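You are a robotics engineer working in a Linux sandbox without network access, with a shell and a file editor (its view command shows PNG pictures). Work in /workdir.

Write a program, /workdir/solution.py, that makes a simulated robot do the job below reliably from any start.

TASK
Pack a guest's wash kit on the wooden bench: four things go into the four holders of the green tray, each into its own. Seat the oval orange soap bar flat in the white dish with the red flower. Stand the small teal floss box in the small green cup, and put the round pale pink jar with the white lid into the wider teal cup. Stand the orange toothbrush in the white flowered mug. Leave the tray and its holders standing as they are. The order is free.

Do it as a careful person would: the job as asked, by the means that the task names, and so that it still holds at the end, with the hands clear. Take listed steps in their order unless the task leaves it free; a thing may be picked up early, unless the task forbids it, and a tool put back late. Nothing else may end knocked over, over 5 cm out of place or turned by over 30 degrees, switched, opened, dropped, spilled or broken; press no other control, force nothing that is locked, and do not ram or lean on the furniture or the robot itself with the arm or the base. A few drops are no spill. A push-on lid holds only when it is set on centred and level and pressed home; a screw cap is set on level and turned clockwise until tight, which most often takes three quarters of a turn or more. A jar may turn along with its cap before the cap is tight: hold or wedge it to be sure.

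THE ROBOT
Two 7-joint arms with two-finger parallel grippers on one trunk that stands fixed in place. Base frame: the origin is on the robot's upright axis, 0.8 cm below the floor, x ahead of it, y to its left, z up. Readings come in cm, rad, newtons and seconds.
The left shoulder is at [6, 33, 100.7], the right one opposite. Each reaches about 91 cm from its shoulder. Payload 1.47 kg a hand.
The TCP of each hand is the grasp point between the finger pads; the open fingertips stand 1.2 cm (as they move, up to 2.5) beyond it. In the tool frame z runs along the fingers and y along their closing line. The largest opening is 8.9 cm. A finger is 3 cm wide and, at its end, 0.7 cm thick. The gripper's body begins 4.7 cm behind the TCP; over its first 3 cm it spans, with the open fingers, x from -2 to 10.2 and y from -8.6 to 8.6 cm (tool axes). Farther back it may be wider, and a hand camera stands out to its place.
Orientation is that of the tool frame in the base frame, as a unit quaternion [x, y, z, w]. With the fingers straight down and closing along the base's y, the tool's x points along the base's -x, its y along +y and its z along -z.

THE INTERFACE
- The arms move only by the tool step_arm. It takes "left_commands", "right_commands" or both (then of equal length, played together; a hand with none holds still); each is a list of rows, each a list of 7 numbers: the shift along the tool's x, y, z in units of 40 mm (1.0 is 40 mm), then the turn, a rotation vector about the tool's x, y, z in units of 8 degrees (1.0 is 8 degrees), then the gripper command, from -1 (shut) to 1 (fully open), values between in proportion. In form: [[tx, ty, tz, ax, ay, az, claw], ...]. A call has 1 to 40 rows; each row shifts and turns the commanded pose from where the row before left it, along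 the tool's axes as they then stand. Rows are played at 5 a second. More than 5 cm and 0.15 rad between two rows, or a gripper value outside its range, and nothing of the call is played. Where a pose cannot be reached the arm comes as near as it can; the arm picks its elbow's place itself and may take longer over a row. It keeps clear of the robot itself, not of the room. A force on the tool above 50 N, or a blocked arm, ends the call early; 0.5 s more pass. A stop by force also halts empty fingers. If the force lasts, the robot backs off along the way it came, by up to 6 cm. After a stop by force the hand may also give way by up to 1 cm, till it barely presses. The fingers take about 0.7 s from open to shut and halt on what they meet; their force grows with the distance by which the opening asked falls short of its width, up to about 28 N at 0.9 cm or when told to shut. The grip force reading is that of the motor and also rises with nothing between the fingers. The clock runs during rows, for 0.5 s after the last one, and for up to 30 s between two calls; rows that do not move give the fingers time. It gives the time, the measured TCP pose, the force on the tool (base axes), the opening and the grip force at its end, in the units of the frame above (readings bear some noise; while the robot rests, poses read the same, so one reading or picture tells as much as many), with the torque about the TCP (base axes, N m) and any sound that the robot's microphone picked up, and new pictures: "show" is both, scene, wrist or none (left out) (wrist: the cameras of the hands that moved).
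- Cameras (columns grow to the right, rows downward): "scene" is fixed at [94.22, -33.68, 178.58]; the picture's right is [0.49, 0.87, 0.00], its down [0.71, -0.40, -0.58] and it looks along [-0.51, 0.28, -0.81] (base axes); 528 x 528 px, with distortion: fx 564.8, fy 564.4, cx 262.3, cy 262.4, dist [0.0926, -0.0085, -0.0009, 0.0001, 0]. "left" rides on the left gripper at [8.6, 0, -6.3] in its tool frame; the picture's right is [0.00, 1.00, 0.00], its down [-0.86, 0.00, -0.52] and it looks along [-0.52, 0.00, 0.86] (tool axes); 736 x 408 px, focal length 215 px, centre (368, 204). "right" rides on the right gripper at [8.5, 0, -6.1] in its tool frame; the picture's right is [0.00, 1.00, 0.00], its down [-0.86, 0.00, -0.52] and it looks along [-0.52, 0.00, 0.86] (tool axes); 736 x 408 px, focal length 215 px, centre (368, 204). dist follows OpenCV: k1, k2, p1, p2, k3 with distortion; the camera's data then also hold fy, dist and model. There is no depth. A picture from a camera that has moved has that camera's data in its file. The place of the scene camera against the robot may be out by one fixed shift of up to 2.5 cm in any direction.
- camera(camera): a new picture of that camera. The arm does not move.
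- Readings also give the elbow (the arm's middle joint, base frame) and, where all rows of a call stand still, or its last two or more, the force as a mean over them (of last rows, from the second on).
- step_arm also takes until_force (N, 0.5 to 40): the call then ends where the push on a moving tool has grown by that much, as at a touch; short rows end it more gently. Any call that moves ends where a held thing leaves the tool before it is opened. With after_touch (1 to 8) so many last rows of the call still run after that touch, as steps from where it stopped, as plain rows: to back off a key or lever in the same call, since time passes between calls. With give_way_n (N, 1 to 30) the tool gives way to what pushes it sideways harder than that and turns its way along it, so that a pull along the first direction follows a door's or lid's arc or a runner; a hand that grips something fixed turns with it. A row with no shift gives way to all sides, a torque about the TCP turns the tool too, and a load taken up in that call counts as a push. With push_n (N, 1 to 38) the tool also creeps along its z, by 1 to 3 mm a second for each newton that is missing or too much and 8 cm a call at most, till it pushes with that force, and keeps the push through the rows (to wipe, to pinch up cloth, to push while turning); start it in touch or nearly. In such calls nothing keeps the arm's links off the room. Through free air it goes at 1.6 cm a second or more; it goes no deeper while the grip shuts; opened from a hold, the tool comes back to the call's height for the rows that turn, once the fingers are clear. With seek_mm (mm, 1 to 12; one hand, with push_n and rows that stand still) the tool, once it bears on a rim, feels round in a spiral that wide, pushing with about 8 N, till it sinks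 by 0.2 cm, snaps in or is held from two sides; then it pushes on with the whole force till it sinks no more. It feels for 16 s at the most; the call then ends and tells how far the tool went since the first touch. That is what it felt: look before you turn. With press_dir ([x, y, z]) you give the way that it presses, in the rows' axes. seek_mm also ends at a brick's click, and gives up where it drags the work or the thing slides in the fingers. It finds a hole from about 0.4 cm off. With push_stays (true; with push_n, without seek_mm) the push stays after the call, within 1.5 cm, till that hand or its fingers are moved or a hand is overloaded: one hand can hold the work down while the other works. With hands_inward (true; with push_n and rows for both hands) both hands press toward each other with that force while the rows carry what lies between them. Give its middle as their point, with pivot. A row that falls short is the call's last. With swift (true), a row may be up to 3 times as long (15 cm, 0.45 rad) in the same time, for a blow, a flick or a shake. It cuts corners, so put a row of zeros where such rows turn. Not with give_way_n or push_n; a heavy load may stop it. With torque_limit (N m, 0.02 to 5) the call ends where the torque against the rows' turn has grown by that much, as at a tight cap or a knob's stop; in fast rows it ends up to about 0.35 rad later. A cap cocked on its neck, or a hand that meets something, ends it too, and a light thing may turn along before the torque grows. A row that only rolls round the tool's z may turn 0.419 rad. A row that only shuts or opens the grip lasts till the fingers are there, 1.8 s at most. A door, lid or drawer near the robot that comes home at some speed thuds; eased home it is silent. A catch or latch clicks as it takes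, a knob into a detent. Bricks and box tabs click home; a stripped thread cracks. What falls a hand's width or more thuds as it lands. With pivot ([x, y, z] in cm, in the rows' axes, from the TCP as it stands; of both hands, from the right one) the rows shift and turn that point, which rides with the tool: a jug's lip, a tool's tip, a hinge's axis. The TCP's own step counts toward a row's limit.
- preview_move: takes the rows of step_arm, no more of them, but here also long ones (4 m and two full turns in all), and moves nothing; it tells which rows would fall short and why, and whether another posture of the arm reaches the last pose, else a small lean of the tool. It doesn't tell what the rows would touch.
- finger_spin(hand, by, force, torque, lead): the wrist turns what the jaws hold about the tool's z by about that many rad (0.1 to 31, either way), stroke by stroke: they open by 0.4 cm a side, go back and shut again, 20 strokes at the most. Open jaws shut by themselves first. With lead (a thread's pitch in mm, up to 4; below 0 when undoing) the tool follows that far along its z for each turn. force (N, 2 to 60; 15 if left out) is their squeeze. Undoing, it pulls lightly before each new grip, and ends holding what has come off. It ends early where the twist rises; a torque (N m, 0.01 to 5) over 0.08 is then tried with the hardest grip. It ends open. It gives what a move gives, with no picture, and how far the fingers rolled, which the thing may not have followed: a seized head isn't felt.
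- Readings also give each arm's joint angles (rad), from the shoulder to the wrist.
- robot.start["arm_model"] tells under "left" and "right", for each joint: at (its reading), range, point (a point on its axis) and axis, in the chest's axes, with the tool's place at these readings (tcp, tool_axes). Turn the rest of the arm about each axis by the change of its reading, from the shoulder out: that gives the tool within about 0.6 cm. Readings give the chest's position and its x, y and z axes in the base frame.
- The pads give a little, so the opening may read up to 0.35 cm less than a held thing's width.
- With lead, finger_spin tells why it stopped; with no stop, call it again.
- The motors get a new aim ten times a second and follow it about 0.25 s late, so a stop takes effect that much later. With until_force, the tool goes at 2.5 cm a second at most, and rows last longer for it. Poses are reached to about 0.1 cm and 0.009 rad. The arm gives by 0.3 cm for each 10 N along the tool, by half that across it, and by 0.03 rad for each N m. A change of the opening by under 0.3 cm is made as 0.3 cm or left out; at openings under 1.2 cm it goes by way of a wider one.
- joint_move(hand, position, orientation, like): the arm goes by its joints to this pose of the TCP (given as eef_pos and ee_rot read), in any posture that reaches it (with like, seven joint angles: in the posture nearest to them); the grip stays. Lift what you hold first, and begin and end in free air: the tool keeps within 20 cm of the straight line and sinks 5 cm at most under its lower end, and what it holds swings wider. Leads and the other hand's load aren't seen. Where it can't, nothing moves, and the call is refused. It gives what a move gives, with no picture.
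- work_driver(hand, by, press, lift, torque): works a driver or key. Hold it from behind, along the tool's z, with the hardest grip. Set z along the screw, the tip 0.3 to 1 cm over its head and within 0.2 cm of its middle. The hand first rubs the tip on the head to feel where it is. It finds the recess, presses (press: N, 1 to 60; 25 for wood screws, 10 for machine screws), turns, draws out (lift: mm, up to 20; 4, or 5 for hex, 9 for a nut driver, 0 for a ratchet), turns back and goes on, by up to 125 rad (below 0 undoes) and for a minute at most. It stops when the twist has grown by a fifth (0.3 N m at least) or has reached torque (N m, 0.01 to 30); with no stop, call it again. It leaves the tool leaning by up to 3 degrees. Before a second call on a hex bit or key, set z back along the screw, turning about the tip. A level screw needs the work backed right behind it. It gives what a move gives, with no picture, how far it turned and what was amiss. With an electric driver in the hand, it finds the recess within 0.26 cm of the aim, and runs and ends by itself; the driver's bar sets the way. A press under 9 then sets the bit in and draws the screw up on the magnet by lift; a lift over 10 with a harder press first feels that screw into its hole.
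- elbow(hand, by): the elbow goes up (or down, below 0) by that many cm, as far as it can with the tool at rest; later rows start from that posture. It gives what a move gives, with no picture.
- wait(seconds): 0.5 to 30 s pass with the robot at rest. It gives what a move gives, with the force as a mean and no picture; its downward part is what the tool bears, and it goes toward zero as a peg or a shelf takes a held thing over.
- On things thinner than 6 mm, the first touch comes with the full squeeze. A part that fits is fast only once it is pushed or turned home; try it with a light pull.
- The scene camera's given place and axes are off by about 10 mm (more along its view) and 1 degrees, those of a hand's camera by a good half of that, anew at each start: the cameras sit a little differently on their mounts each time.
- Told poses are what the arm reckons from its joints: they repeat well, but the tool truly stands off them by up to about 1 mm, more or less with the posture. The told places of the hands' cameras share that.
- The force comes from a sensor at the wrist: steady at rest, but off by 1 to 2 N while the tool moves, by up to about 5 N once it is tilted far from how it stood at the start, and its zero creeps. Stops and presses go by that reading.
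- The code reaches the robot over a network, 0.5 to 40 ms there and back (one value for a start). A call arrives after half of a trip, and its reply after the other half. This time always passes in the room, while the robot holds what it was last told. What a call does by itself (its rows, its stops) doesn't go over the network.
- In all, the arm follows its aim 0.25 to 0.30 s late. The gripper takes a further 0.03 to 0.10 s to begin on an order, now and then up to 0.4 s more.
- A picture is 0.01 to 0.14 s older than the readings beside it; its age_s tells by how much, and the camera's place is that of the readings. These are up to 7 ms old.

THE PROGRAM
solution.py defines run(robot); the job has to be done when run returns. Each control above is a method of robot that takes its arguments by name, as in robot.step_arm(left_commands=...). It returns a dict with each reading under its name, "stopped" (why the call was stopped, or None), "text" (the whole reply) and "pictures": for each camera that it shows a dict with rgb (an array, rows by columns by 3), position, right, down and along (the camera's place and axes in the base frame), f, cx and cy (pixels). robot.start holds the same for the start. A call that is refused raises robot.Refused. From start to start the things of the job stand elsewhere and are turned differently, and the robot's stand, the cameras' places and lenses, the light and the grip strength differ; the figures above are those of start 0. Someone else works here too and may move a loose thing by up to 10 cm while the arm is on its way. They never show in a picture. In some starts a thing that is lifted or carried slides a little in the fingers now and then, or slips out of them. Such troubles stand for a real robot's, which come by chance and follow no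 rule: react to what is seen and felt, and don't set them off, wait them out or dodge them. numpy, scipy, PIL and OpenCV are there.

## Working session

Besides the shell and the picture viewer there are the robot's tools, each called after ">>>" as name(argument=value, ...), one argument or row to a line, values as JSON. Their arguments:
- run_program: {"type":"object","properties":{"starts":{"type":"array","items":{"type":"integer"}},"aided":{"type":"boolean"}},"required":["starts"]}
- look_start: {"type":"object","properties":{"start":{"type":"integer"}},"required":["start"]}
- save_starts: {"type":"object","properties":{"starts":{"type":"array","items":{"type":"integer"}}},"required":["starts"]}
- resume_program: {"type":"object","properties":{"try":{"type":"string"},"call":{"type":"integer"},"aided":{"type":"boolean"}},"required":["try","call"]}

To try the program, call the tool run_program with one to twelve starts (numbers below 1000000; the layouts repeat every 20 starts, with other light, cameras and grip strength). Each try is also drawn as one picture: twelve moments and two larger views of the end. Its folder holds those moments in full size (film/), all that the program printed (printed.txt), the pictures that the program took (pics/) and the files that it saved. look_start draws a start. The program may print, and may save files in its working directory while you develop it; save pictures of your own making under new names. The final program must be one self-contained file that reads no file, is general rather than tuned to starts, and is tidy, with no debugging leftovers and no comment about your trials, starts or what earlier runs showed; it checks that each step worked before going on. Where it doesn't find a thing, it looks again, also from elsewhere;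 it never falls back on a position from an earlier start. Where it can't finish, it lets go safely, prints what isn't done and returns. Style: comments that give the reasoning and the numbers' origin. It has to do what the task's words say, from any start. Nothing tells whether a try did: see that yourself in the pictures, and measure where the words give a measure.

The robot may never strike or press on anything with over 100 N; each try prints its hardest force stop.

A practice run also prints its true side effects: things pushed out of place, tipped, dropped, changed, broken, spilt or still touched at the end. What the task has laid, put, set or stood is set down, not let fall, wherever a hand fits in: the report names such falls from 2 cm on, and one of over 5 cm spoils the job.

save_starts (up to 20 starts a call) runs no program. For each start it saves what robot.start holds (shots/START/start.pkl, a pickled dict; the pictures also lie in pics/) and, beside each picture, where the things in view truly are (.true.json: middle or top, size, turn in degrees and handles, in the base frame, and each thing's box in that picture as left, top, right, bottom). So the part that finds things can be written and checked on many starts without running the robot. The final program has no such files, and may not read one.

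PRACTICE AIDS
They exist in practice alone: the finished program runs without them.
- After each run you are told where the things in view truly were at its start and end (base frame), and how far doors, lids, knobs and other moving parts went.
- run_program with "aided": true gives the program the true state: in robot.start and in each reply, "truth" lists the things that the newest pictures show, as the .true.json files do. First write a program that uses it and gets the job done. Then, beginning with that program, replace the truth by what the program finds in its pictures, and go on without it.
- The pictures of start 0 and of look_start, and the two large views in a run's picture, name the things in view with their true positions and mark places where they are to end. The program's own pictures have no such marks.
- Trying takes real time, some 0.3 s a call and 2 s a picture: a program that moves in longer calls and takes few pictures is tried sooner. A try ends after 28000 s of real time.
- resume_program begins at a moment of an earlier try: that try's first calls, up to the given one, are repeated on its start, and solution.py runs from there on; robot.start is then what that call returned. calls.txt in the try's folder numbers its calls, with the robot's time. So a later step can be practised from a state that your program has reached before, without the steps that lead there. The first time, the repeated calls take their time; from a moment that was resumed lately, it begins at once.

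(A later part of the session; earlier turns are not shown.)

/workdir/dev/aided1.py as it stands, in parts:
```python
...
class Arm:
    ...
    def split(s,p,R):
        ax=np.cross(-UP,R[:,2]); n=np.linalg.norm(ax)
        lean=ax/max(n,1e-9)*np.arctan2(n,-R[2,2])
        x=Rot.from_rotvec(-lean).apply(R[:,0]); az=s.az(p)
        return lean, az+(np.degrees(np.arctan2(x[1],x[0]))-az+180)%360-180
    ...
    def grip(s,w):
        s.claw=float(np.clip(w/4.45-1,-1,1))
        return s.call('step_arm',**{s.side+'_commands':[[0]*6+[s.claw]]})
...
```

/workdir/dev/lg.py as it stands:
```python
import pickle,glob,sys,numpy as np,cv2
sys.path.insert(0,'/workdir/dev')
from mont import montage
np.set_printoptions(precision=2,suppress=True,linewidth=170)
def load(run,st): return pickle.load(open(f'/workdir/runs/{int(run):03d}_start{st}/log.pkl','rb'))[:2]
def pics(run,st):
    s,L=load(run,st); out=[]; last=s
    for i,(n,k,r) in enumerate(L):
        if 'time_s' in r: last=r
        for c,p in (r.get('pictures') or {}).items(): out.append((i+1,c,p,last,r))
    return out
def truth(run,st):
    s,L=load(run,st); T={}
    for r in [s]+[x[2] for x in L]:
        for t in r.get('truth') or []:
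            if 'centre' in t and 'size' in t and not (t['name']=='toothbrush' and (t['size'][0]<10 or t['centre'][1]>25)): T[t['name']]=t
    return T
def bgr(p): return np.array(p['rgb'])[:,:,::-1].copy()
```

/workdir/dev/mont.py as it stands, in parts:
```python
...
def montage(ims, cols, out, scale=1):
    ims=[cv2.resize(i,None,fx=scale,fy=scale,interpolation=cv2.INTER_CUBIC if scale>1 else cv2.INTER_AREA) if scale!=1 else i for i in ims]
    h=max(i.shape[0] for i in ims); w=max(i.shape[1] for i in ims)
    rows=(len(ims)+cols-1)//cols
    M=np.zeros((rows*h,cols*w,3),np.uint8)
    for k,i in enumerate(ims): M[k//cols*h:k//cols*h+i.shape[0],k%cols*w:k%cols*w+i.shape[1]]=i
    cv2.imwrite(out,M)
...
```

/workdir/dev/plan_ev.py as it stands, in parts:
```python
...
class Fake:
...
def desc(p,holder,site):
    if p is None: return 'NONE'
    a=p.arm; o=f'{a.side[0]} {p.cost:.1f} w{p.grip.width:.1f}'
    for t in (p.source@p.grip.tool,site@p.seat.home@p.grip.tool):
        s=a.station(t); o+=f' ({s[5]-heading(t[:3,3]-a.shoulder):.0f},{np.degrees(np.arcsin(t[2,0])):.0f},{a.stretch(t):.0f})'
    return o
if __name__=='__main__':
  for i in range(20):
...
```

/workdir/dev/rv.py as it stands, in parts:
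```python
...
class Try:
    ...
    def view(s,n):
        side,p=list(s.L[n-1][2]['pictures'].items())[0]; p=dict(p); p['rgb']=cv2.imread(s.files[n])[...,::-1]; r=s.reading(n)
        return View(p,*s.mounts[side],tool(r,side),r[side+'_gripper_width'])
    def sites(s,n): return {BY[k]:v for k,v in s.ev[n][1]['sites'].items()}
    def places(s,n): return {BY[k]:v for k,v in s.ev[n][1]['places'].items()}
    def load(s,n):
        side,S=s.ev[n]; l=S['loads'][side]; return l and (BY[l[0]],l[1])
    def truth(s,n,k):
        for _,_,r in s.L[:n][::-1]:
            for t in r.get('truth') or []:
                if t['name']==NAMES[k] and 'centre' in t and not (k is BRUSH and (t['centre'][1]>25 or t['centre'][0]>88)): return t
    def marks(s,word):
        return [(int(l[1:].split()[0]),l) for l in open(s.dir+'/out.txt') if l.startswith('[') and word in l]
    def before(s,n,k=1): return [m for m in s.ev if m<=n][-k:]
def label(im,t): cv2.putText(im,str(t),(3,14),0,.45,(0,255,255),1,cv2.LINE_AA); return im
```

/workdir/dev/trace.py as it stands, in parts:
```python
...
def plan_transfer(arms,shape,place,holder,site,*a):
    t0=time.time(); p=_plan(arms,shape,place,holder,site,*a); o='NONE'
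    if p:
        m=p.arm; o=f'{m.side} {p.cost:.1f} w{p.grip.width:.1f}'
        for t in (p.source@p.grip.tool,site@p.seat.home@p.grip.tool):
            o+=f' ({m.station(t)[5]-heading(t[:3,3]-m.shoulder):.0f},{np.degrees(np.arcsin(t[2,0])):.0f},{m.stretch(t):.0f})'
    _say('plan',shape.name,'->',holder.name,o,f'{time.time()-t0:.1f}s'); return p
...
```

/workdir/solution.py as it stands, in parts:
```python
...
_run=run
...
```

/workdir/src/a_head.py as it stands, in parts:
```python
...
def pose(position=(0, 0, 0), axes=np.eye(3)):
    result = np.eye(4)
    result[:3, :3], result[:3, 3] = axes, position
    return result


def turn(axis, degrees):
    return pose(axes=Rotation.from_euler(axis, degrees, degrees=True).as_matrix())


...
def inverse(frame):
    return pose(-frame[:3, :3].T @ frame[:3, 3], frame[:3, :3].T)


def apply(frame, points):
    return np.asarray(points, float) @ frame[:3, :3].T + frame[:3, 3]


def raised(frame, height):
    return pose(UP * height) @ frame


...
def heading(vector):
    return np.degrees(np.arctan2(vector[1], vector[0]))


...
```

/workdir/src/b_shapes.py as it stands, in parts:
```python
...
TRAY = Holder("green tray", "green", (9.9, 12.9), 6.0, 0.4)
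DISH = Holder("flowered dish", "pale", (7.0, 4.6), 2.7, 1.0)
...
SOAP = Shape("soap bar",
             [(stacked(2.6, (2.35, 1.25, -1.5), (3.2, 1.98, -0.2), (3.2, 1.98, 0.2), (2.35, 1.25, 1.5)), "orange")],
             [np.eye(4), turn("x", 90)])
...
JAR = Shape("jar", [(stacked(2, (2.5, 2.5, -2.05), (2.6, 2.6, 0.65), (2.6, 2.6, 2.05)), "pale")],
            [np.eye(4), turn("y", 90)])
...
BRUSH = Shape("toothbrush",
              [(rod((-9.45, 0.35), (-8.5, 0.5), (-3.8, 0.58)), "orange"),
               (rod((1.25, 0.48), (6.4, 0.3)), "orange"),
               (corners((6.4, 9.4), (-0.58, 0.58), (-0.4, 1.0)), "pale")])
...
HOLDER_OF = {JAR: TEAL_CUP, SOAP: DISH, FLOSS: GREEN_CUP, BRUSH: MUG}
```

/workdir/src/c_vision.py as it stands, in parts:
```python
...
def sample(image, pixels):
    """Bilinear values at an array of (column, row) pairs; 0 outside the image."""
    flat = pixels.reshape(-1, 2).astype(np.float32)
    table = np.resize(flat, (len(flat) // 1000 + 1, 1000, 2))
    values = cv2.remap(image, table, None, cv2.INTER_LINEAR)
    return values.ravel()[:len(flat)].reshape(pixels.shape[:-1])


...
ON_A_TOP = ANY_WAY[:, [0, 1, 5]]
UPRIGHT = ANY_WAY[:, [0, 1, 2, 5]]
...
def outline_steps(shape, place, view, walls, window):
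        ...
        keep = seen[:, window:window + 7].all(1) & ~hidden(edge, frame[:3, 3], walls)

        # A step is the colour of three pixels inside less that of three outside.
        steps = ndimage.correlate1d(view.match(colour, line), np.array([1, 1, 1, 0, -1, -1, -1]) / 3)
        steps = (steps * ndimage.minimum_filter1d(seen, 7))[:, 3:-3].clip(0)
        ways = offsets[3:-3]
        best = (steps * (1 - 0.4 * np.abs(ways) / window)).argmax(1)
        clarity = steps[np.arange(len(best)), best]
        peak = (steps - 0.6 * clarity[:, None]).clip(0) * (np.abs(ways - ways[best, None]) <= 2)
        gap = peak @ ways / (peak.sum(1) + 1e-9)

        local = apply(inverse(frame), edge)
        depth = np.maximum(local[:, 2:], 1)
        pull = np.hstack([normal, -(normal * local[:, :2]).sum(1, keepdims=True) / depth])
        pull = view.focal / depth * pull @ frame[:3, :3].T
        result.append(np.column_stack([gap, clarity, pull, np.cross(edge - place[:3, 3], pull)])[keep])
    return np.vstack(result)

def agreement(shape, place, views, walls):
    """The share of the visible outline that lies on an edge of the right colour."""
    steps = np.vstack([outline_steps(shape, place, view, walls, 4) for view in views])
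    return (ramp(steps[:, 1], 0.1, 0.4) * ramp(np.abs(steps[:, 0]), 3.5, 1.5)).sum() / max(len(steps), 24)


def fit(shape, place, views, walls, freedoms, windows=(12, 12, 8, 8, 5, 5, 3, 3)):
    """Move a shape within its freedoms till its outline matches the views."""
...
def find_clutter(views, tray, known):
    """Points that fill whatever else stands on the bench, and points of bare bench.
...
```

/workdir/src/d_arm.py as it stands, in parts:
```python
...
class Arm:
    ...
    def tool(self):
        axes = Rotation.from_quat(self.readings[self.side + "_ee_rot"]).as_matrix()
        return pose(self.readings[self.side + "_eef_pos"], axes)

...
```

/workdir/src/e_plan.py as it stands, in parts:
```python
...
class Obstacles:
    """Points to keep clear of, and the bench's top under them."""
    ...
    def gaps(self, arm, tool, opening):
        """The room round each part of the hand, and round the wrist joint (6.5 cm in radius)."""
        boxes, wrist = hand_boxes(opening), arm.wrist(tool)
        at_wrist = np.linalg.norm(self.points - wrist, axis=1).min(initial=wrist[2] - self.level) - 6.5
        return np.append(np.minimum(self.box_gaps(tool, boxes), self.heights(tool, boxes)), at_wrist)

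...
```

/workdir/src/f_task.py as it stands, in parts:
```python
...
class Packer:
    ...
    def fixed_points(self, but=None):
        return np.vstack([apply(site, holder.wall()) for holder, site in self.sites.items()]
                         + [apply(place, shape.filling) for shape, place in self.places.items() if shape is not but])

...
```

View /workdir/view/a.png

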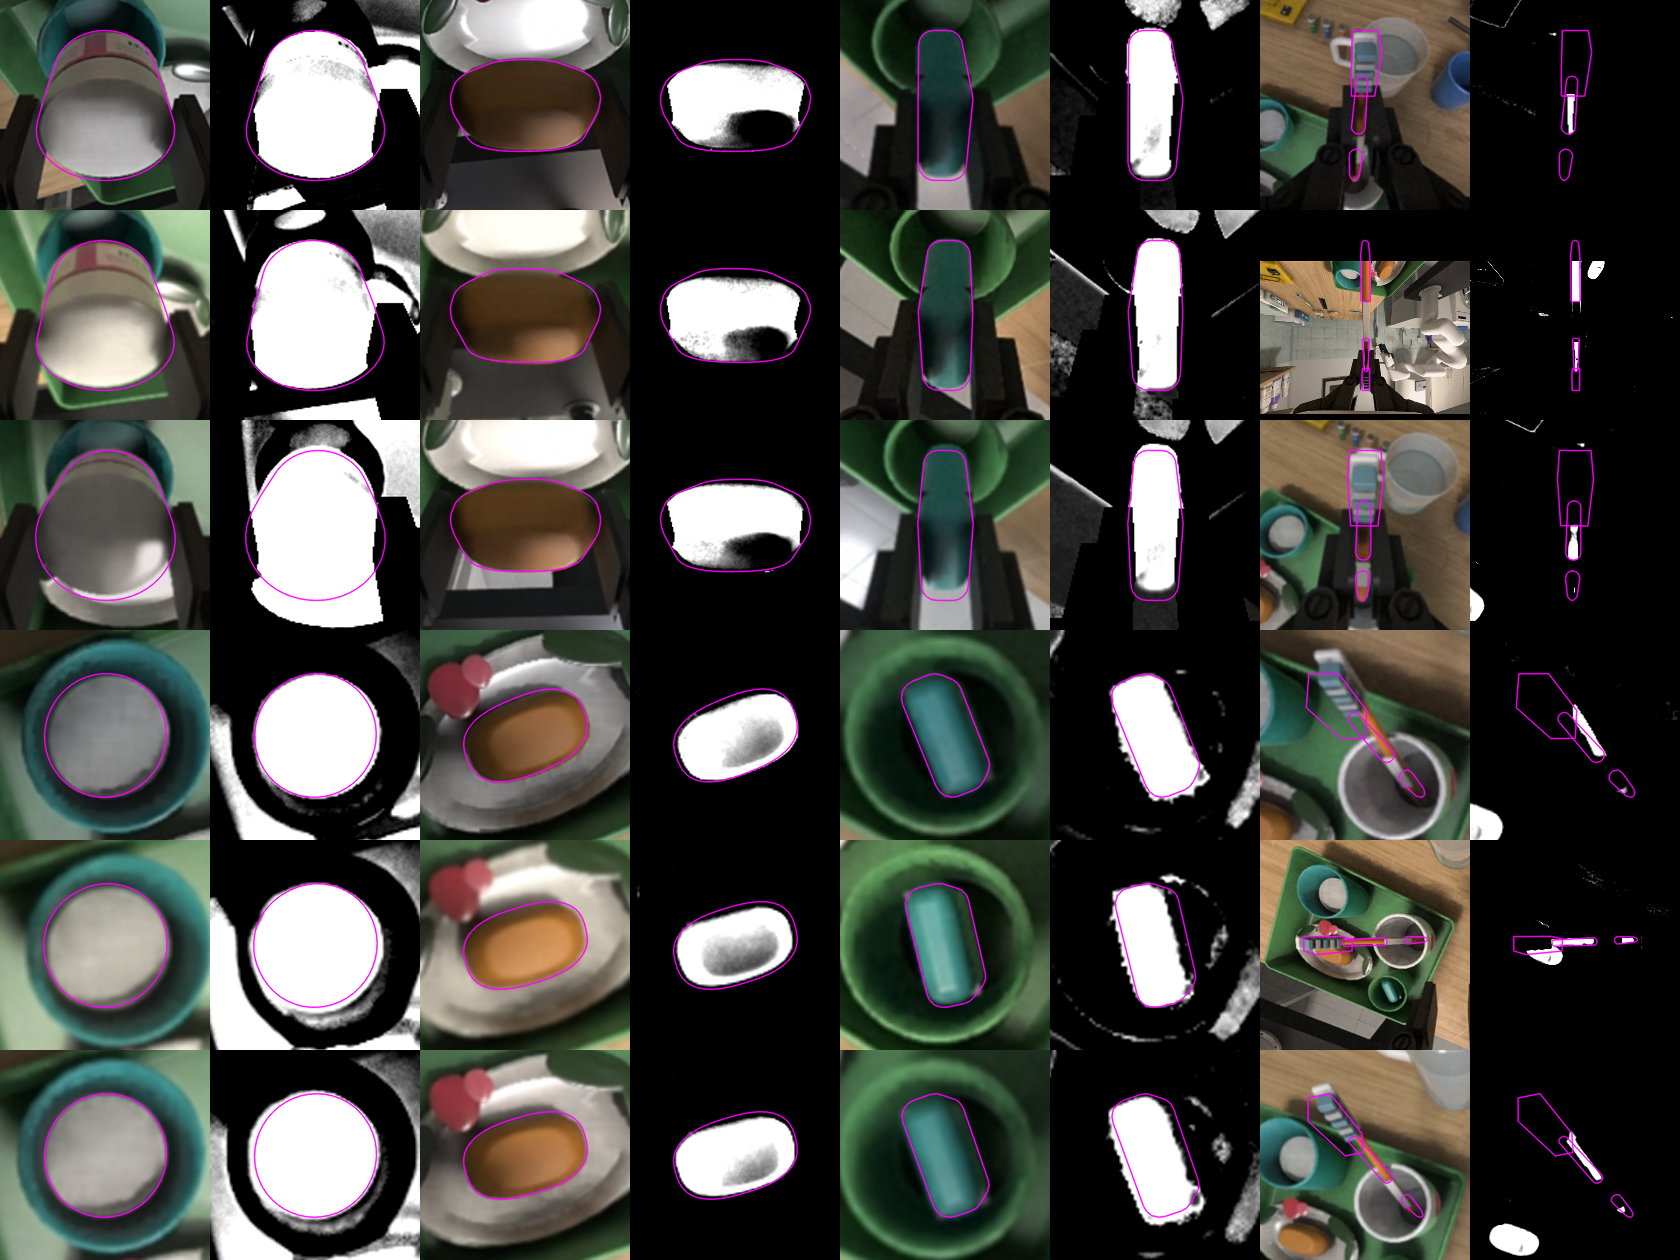

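```bash
cd /workdir && cat > dev/ev3.py <<'E'
from rv import *
def stats(name,E):
    E=np.array(E); print(f'{name:22s} n={len(E):2d} mean',E.mean(0),'sd',E.std(0),'max',np.abs(E).max(0),'min sc %.2f'%E[:,-1].min())
def true_pose(sh,t,z=None):
    X=pose(t['centre'])@turn('z',t['yaw'])
    if sh is JAR: X=raised(X,0.17)
    if sh is BRUSH: X=raised(X,-0.19)
    return X
import collections
R=collections.defaultdict(list)
def dy(sh,X,Y): return 0 if sh is JAR else (heading(X[:3,0])-heading(Y[:3,0])+90)%180-90
tries=[Try(*a.split('/')) for a in sys.argv[1:]]
for T in tries:
    cnt=collections.Counter()
    for n,l in T.marks('] search'):
        sh=[s for s in HOLDER_OF if s.name in l][0]; t=T.truth(n,sh); S=T.sites(n)
        if len(S)<5 or t['tilt']>5 or cnt['s',sh]>1: continue
        cnt['s',sh]+=1
        V=[T.view(m) for m in T.before(n,2)]; Y=true_pose(sh,t); X=fit(sh,pose((.2,-.2,0))@Y@turn('z',2 if sh is BRUSH else 7),V,S,ON_A_TOP)
        R['close '+sh.name].append([*(X-Y)[:2,3],dy(sh,X,Y),agreement(sh,X,V,S)])
        m=[m for m in T.ev if m>n][0]; V=[T.view(m)]; X=fit(sh,X,V,S,ON_A_TOP); Y=true_pose(sh,T.truth(m,sh))
        R['hover '+sh.name].append([*V[0].tool[:3,:2].T@(X-Y)[:3,3],dy(sh,X,Y),agreement(sh,X,V,S)])
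    for n,l in T.marks('load belief'):
        sh,h=T.load(n); v=T.view(n); Y=v.tool@h; axes=v.tool[:3,:3]
        if cnt['l',sh]>1: continue
        cnt['l',sh]+=1
        fr=np.vstack([axes[:, [0, 2, 1]] * (1, 1, 0), axes[:, [0, 2, 1]] * (0, 0, 1)])
        X=fit(sh,Y,[v],{},fr); d=axes.T@(X-Y)[:3,3]
        R['held '+sh.name].append([d[0],d[2],Rotation.from_matrix(X[:3,:3]@Y[:3,:3].T).as_rotvec(degrees=True)@axes[:,1],agreement(sh,Y,[v],{}),agreement(sh,X,[v],{})])
    for n,l in T.marks('seated'):
        sh=[s for s in HOLDER_OF if s.name in l][0]
        if sh is BRUSH or cnt['t',sh]>1: continue
        cnt['t',sh]+=1
        S=T.sites(n); V=[T.view(m) for m in T.before(n,2)]; Y=true_pose(sh,T.truth(n,sh)); X=fit(sh,Y,V,S,UPRIGHT)
        R['seat '+sh.name].append([*(X-Y)[:3,3],agreement(sh,X,V,S)])
for k in sorted(R): stats(k,R[k])
E
cd dev && python ev3.py 7/0 7/1 7/2 && cd .. && python - <<'E'
s=open('src/c_vision.py').read()
old=s[s.index("        peak = (steps - 0.6"):s.index("        gap = peak @ ways")]
new='''        # Where a blurred colour gives out depends on what lies behind. The sharpest change near it does not.
        colours = np.float32(sample(view.rgb, line))
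        change = np.linalg.norm(colours[:, 4:-2] - colours[:, 2:-4], axis=2) * (np.abs(ways - ways[best, None]) <= 3)
        peak = (change - 0.7 * change.max(1, keepdims=True)).clip(0)
'''
s=s.replace(old,new)
s=s.replace("    return values.ravel()[:len(flat)].reshape(pixels.shape[:-1])","    return values.reshape(-1, *image.shape[2:])[:len(flat)].reshape(*pixels.shape[:-1], *image.shape[2:])")
open('src/c_vision.py','w').write(s)
E
echo; cd dev; python ev3.py 7/0 7/1 7/2
```

```text
close floss box        n= 3 mean [-0.03  0.   -1.22  0.92] sd [0.07 0.06 1.66 0.04] max [0.12 0.08 3.55 0.96] min sc 0.86
close jar              n= 3 mean [-0.03 -0.08  0.    0.91] sd [0.04 0.04 0.   0.03] max [0.08 0.14 0.   0.96] min sc 0.88
close soap bar         n= 6 mean [-0.09 -0.06 -2.23  0.9 ] sd [0.08 0.06 2.65 0.13] max [0.21 0.16 7.77 1.  ] min sc 0.68
close toothbrush       n= 3 mean [-0.01 -0.02 -0.37  0.92] sd [0.1  0.07 0.29 0.02] max [0.14 0.12 0.78 0.94] min sc 0.89
held floss box         n= 3 mean [ 0.05  0.21 -0.86  0.83  1.  ] sd [0.17 0.14 3.49 0.16 0.  ] max [0.25 0.34 4.84 0.97 1.  ] min sc 0.99
held jar               n= 3 mean [ 0.1  -0.11  3.2   0.59  0.74] sd [0.29 0.31 2.55 0.25 0.16] max [0.51 0.54 6.81 0.78 0.87] min sc 0.52
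held soap bar          n= 6 mean [-0.6   0.66 -8.26  0.31  0.7 ] sd [0.15 0.16 2.69 0.07 0.07] max [ 0.89  1.   11.16  0.44  0.82] min sc 0.60
held toothbrush        n= 3 mean [-0.29  0.35 -5.83  0.39  0.51] sd [0.29 0.24 1.84 0.04 0.13] max [0.62 0.69 7.8  0.43 0.64] min sc 0.33
hover floss box        n= 3 mean [-0.07 -0.01 -0.08  0.91] sd [0.07 0.07 0.24 0.07] max [0.16 0.1  0.32 0.97] min sc 0.81
hover jar              n= 3 mean [-0.05  0.05  0.    0.92] sd [0.03 0.04 0.   0.05] max [0.09 0.09 0.   0.99] min sc 0.87
hover soap bar         n= 6 mean [ 0.    0.03 -2.15  0.78] sd [0.28 0.14 3.18 0.09] max [0.53 0.22 6.27 0.89] min sc 0.66
hover toothbrush       n= 3 mean [0.04 0.03 0.03 0.77] sd [0.15 0.07 0.29 0.06] max [0.23 0.1  0.41 0.85] min sc 0.69
seat floss box         n= 3 mean [-0.07 -0.01  0.64  0.91] sd [0.04 0.07 0.23 0.04] max [0.12 0.09 0.82 0.96] min sc 0.85
seat jar               n= 3 mean [-0.07 -0.05  0.21  0.86] sd [0.06 0.03 0.14 0.1 ] max [0.12 0.08 0.33 0.98] min sc 0.74
seat soap bar          n= 6 mean [-0.11 -0.02 -0.89  0.94] sd [0.04 0.04 0.34 0.03] max [0.16 0.1  1.35 0.97] min sc 0.89

close floss box        n= 3 mean [ 0.02 -0.01 -0.31  0.98] sd [0.06 0.08 0.95 0.02] max [0.07 0.12 1.46 0.99] min sc 0.95
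close jar              n= 3 mean [-0.04 -0.05  0.    0.92] sd [0.01 0.05 0.   0.04] max [0.06 0.12 0.   0.95] min sc 0.86
close soap bar         n= 6 mean [-0.04 -0.01 -0.59  0.95] sd [0.04 0.04 0.67 0.02] max [0.11 0.08 2.04 0.98] min sc 0.92
close toothbrush       n= 3 mean [-0.04 -0.07  0.2   0.7 ] sd [0.07 0.03 0.86 0.07] max [0.12 0.11 1.02 0.81] min sc 0.64
held floss box         n= 3 mean [ 0.15  0.16 -5.49  0.82  0.97] sd [0.19 0.13 4.14 0.17 0.  ] max [ 0.37  0.29 10.03  0.98  0.97] min sc 0.96
held jar               n= 3 mean [-0.04  0.13  2.27  0.61  0.74] sd [0.22 0.1  3.49 0.14 0.13] max [0.28 0.21 5.3  0.74 0.87] min sc 0.56
held soap bar          n= 6 mean [-0.2   0.29 -8.58  0.52  0.76] sd [0.23 0.28 6.79 0.13 0.1 ] max [ 0.57  0.92 16.7   0.72  0.91] min sc 0.60
held toothbrush        n= 3 mean [ -0.44  -0.13 -10.78   0.36   0.56] sd [0.69 0.73 5.27 0.14 0.18] max [ 1.11  1.15 17.22  0.56  0.73] min sc 0.32
hover floss box        n= 3 mean [ 0.01  0.   -0.54  0.95] sd [0.04 0.05 0.31 0.03] max [0.06 0.07 0.85 0.98] min sc 0.91
hover jar              n= 3 mean [0.04 0.06 0.   0.89] sd [0.05 0.04 0.   0.09] max [0.11 0.11 0.   1.  ] min sc 0.78
hover soap bar         n= 6 mean [-0.03 -0.04 -3.17  0.92] sd [0.08 0.12 6.82 0.07] max [ 0.14  0.28 18.39  0.98] min sc 0.79
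hover toothbrush       n= 3 mean [-0.02  0.08  0.35  0.58] sd [0.07 0.03 0.26 0.06] max [0.1  0.1  0.71 0.66] min sc 0.52
seat floss box         n= 3 mean [ 0.   -0.01 -0.15  0.95] sd [0.05 0.07 0.04 0.  ] max [0.07 0.08 0.21 0.95] min sc 0.95
seat jar               n= 3 mean [-0.1  -0.04 -0.22  0.99] sd [0.07 0.05 0.05 0.01] max [0.17 0.09 0.27 1.  ] min sc 0.97
seat soap bar          n= 6 mean [-0.07 -0.01 -0.23  0.99] sd [0.06 0.04 0.13 0.01] max [0.15 0.09 0.45 1.  ] min sc 0.97
```

```bash
cd /workdir && cp src/c_vision.py /tmp/c0.py && try() { python - "$1" <<'E'
import sys
s=open('/tmp/c0.py').read()
old=s[s.index("        change = np.linalg.norm(colours"):s.index("        peak = (change")]
open('/workdir/src/c_vision.py','w').write(s.replace(old,"        change = "+sys.argv[1]+"\n"))
E
echo "$1"; (cd dev; python ev3.py 7/0 7/1 7/2 | sed 's/ sd .*max/ max/; s/  */ /g'); }
try 'np.linalg.norm(np.diff(colours[:, 4:-2] - colours[:, 2:-4]), axis=2) * (np.abs(ways - ways[best, None]) <= 3)'
try 'np.linalg.norm(colours[:, 4:-2] - colours[:, 2:-4], axis=2) * np.sqrt(steps) * (np.abs(ways - ways[best, None]) <= 3)'
```

```text
np.linalg.norm(np.diff(colours[:, 4:-2] - colours[:, 2:-4]), axis=2) * (np.abs(ways - ways[best, None]) <= 3)
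close floss box n= 3 mean [-0.01 -0.01 -0.81 0.98] max [0.07 0.1 3.22 1. ] min sc 0.95
close jar n= 3 mean [-0.05 -0.03 0. 0.89] max [0.07 0.08 0. 0.93] min sc 0.83
close soap bar n= 6 mean [-0.07 0.01 -1.54 0.97] max [0.13 0.11 5.34 1. ] min sc 0.86
close toothbrush n= 3 mean [-0.08 -0.02 -0.12 0.88] max [0.14 0.06 0.29 0.89] min sc 0.86
held floss box n= 3 mean [ 0.06 0.22 -4.87 0.83 1. ] max [0.26 0.3 7.65 0.97 1. ] min sc 1.00
held jar n= 3 mean [0.05 0.05 1.77 0.61 0.74] max [0.36 0.11 6.95 0.78 0.87] min sc 0.54
held soap bar n= 6 mean [-0.26 0.33 -6.92 0.54 0.74] max [ 0.64 0.92 14.72 0.72 0.88] min sc 0.59
held toothbrush n= 3 mean [-0.27 0.13 -5.94 0.39 0.51] max [1.04 0.45 9.84 0.62 0.64] min sc 0.26
hover floss box n= 3 mean [-0.03 -0. -0.83 0.92] max [0.13 0.11 2.57 0.97] min sc 0.88
hover jar n= 3 mean [0.04 0.07 0. 0.87] max [0.14 0.12 0. 0.96] min sc 0.81
hover soap bar n= 6 mean [-0.05 -0.02 -2.23 0.91] max [ 0.13 0.27 13.88 0.99] min sc 0.77
hover toothbrush n= 3 mean [-0.06 0.02 0.08 0.77] max [0.16 0.13 0.34 0.88] min sc 0.71
seat floss box n= 3 mean [-0.05 -0.02 -0.31 0.86] max [0.13 0.08 0.45 0.87] min sc 0.85
seat jar n= 3 mean [-0.14 -0.12 0.66 0.62] max [0.27 0.17 0.82 0.7 ] min sc 0.55
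seat soap bar n= 6 mean [-0.1 -0.01 -0.51 0.98] max [0.15 0.08 0.96 1. ] min sc 0.92
np.linalg.norm(colours[:, 4:-2] - colours[:, 2:-4], axis=2) * np.sqrt(steps) * (np.abs(ways - ways[best, None]) <= 3)
close floss box n= 3 mean [ 0. 0. -0.18 0.96] max [0.08 0.07 1.9 0.99] min sc 0.92
close jar n= 3 mean [-0.04 -0.06 0. 0.92] max [0.06 0.12 0. 0.95] min sc 0.87
close soap bar n= 6 mean [-0.06 -0.02 -0.62 0.99] max [0.13 0.08 2.29 1. ] min sc 0.97
close toothbrush n= 3 mean [-0.05 -0.05 0.07 0.84] max [0.14 0.08 0.32 0.92] min sc 0.77
held floss box n= 3 mean [ 0.12 0.17 -4.22 0.83 0.99] max [0.37 0.33 9.84 0.98 1. ] min sc 0.97
held jar n= 3 mean [-0.01 0.08 2.99 0.61 0.75] max [0.3 0.17 6.98 0.72 0.87] min sc 0.55
held soap bar n= 6 mean [-0.3 0.37 -8.21 0.48 0.73] max [ 0.59 0.93 14.9 0.64 0.83] min sc 0.58
held toothbrush n= 3 mean [-0.31 0.24 -6.16 0.38 0.51] max [0.91 0.34 8.95 0.52 0.64] min sc 0.28
hover floss box n= 3 mean [-0.03 0. -0.6 0.93] max [0.14 0.08 1.3 0.97] min sc 0.87
hover jar n= 3 mean [0.02 0.06 0. 0.9 ] max [0.08 0.11 0. 1. ] min sc 0.82
hover soap bar n= 6 mean [ 0.01 -0.04 -1.98 0.92] max [ 0.36 0.32 12.91 0.99] min sc 0.75
hover toothbrush n= 3 mean [-0.02 0.01 -0.09 0.69] max [0.2 0.08 0.35 0.73] min sc 0.63
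seat floss box n= 3 mean [-0.03 -0.01 0.05 0.91] max [0.1 0.09 0.15 0.95] min sc 0.87
seat jar n= 3 mean [-0.09 -0.04 -0.11 0.96] max [0.15 0.08 0.19 1. ] min sc 0.88
seat soap bar n= 6 mean [-0.09 -0.01 -0.39 0.97] max [0.16 0.09 0.69 1. ] min sc 0.91
```

```bash
cd /workdir/dev && cat > cl.py <<'E'
from rv import *
def cmap(T,n):
    S=T.sites(n); tray=S[TRAY]
    ms=list(T.ev)[:12]+[m for k,_ in T.marks('] search') if 12<list(T.ev).index(T.before(k)[0]) and k<=n for m in T.before(k,2)][-10:]
    known=[apply(p,sh.points) for m in T.ev if m<=n+5 for sh,p in T.places(m).items()]
    known=list({k.tobytes():k for k in known}.values())
    t=time.time(); pts,bare=find_clutter([T.view(m) for m in ms],tray,known); t=time.time()-t
    H=np.zeros((75,160)); q=apply(inverse(tray),pts); np.maximum.at(H,(np.round(q[:,0]).astype(int)+30,np.round(q[:,1]).astype(int)+80),q[:,2]+.5)
    im=cv2.applyColorMap(np.uint8(H*18),cv2.COLORMAP_JET); im[H==0]=0; q=apply(inverse(tray),bare); m=np.zeros(H.shape,bool); m[np.round(q[:,0]).astype(int)+30,np.round(q[:,1]).astype(int)+80]=1; im[m&(H==0)]=90
    for k in known:
        q=np.round(apply(inverse(tray),k)).astype(int); im[q[:,0]+30,q[:,1]+80]=255
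    return label(cv2.resize(im[10:],None,fx=4,fy=4,interpolation=0),f'{T.tag} {n} {t:.1f}s')
if __name__=='__main__':
    ims=[]
    for a in sys.argv[1:]:
        r,s,n=a.split('/'); ims.append(cmap(Try(r,s),int(n)))
    montage(ims,2,'/workdir/view/a.png')
E
python - <<'E'
from cl import *
T=Try(7,1)
montage([cmap(T,55),cmap(T,164)]+[cv2.resize(T.view(m).rgb[...,::-1],(640,355)) for m in T.before(55,2)],2,'/workdir/view/a.png')
E
```

```text
(no output)
```

View /workdir/view/a.png

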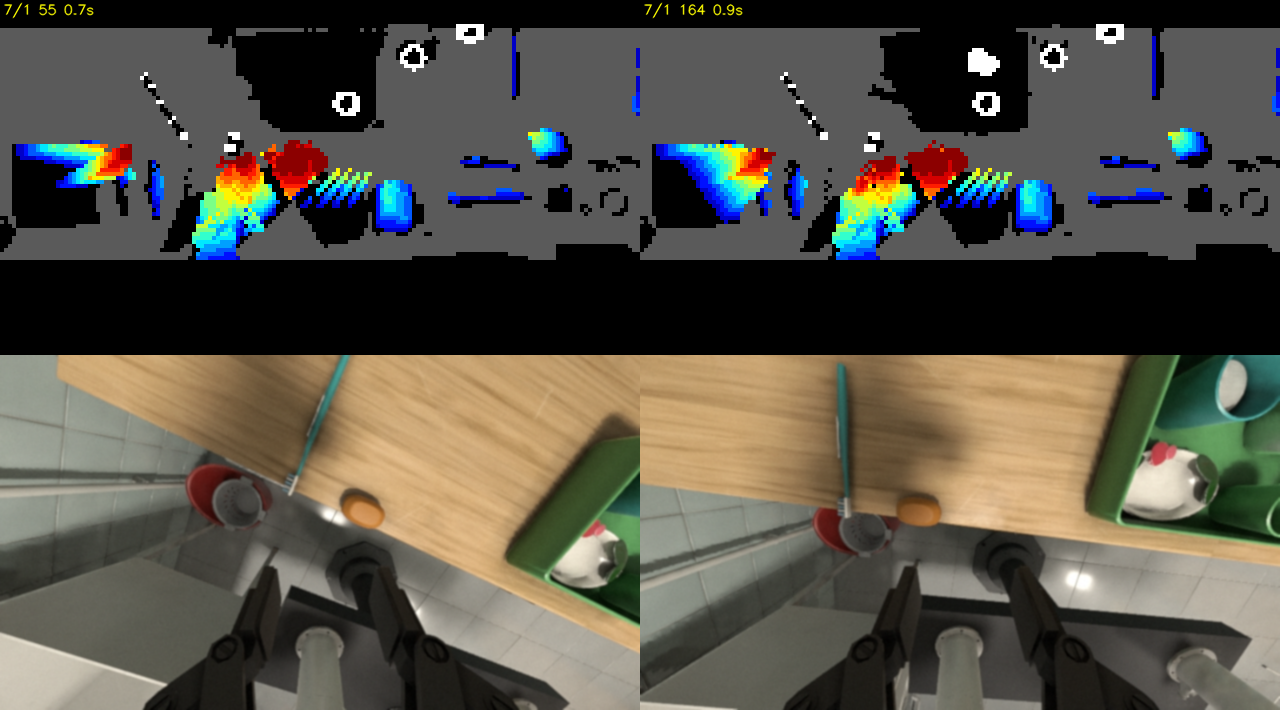

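```bash
cd /workdir/dev && python - <<'E'
from cl import *
from plan_ev import Fake,desc
import ev
T=Try(7,1); n=55
P=Packer(Fake(T.start)); m=[k for k in T.ev if k>n][0]; P.sites=T.sites(m); P.places=T.places(m)
ms=list(T.ev)[:12]+T.before(31,2)+T.before(55,2)
known=[apply(p,sh.points) for k in T.ev if k<=m for sh,p in T.places(k).items()]
pts,bare=find_clutter([T.view(k) for k in ms],P.sites[TRAY],known)
print(pts[np.linalg.norm(pts-P.places[SOAP][:3,3],axis=1)<9])
F=Obstacles(P.fixed_points(SOAP),P.level); C=Obstacles(pts,P.level)
p=plan_transfer(P.arms,SOAP,P.places[SOAP],DISH,P.sites[DISH],F,C); print(desc(p,DISH,P.sites[DISH]))
for t,w in ((p.source@p.grip.tool,1.6),(P.sites[DISH]@p.seat.home@p.grip.tool,.5)): print(F.gaps(p.arm,t,p.grip.width+w),C.gaps(p.arm,t,p.grip.width+w))
E
```

```text
[]
l 1.7 w6.4 (-17,0,34) (21,0,45)
[ 1.4   2.55  3.    3.    3.    3.    3.    3.    3.   21.15] [ 1.4   2.55  3.    3.    3.    3.    3.    3.    3.   21.15]
[ 1.87  1.88  1.99  1.27  3.    3.    1.2   3.    3.   16.2 ] [ 2.07  3.    3.    3.    3.    3.    3.    3.    3.   22.15]
```

```bash
cd /workdir/dev && python - <<'E'
from cl import *
p=pics(6,2); f=sorted(x for x in glob.glob('/workdir/runs/006_start2/pics/*.png') if '/000_' not in x)
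print(len(p),len(f),np.abs(bgr(p[3][2]).astype(int)-cv2.imread(f[3])).max())
import importlib.util
sp=importlib.util.spec_from_file_location('old','/workdir/runs/007_start1/solution.py'); old=importlib.util.module_from_spec(sp); sp.loader.exec_module(old)
T=Try(7,1)
class Done(BaseException): pass
class Replay:
    class Refused(Exception): pass
    def __init__(s,T,stop): s.T=T; s.n=0; s.stop=stop; s.start=pickle.load(open('/workdir/shots/1/start.pkl','rb'))
    def __getattr__(s,name):
        def f(**k):
            s.n+=1
            if s.n>s.stop: raise Done
            n,_,r=s.T.L[s.n-1]; assert n==name,(s.n,n,name); r=dict(r)
            r['pictures']={c:dict(p,rgb=cv2.imread(s.T.files[s.n])[...,::-1]) for c,p in r['pictures'].items()}; return r
        return f
old._S['f']=sys.stdout
try: old._run(Replay(T,56))
except Done: pass
P=old._S['P']; pts=P.clutter; print(pts[np.linalg.norm(pts-P.places[old.SOAP][:3,3],axis=1)<12])
E
```

```text
21 21 0
[0 0s] green tray [55.51  5.48 86.58]
[0 0s] flowered dish [51.08 10.75 86.58]
[0 0s] green cup [49.75 -1.84 86.58]
[0 0s] teal cup [60.95 11.32 86.58]
[0 0s] flowered mug [59.71 -2.08 86.58]
[0 0s] search jar 0.85 [49.98 28.48 88.63]
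[0 0s] search soap bar 0.91 [44.04 42.91 88.08]
[0 0s] search floss box 0.96 [ 69.88 -17.24  88.98]
[0 0s] search toothbrush 0.94 [ 60.83 -34.14  87.16]
[0 0s] search jar 0.88 [49.99 28.54 88.63]
[0 0s] plan jar -> teal cup left 4.2 w5.2 (1,0,40) (7,0,54) 1.0s
[0 0s] picked 5.15
[0 0s] load belief [60.97 11.16 98.05] fit [60.93 11.17 97.95]
[0 0s] seated jar True [61.12 11.47 90.01] 8
[0 0s] search soap bar 1.00 [43.97 43.02 88.08]
[0 0s] plan soap bar -> flowered dish left 19.5 w6.4 (-17,0,34) (21,0,45) 0.4s
[[39.17 32.88 87.08]
 [39.17 32.88 88.08]
 [39.17 32.88 89.08]
 ...
 [46.68 53.7  87.08]
 [47.68 53.68 87.08]
 [48.68 53.65 87.08]]
```

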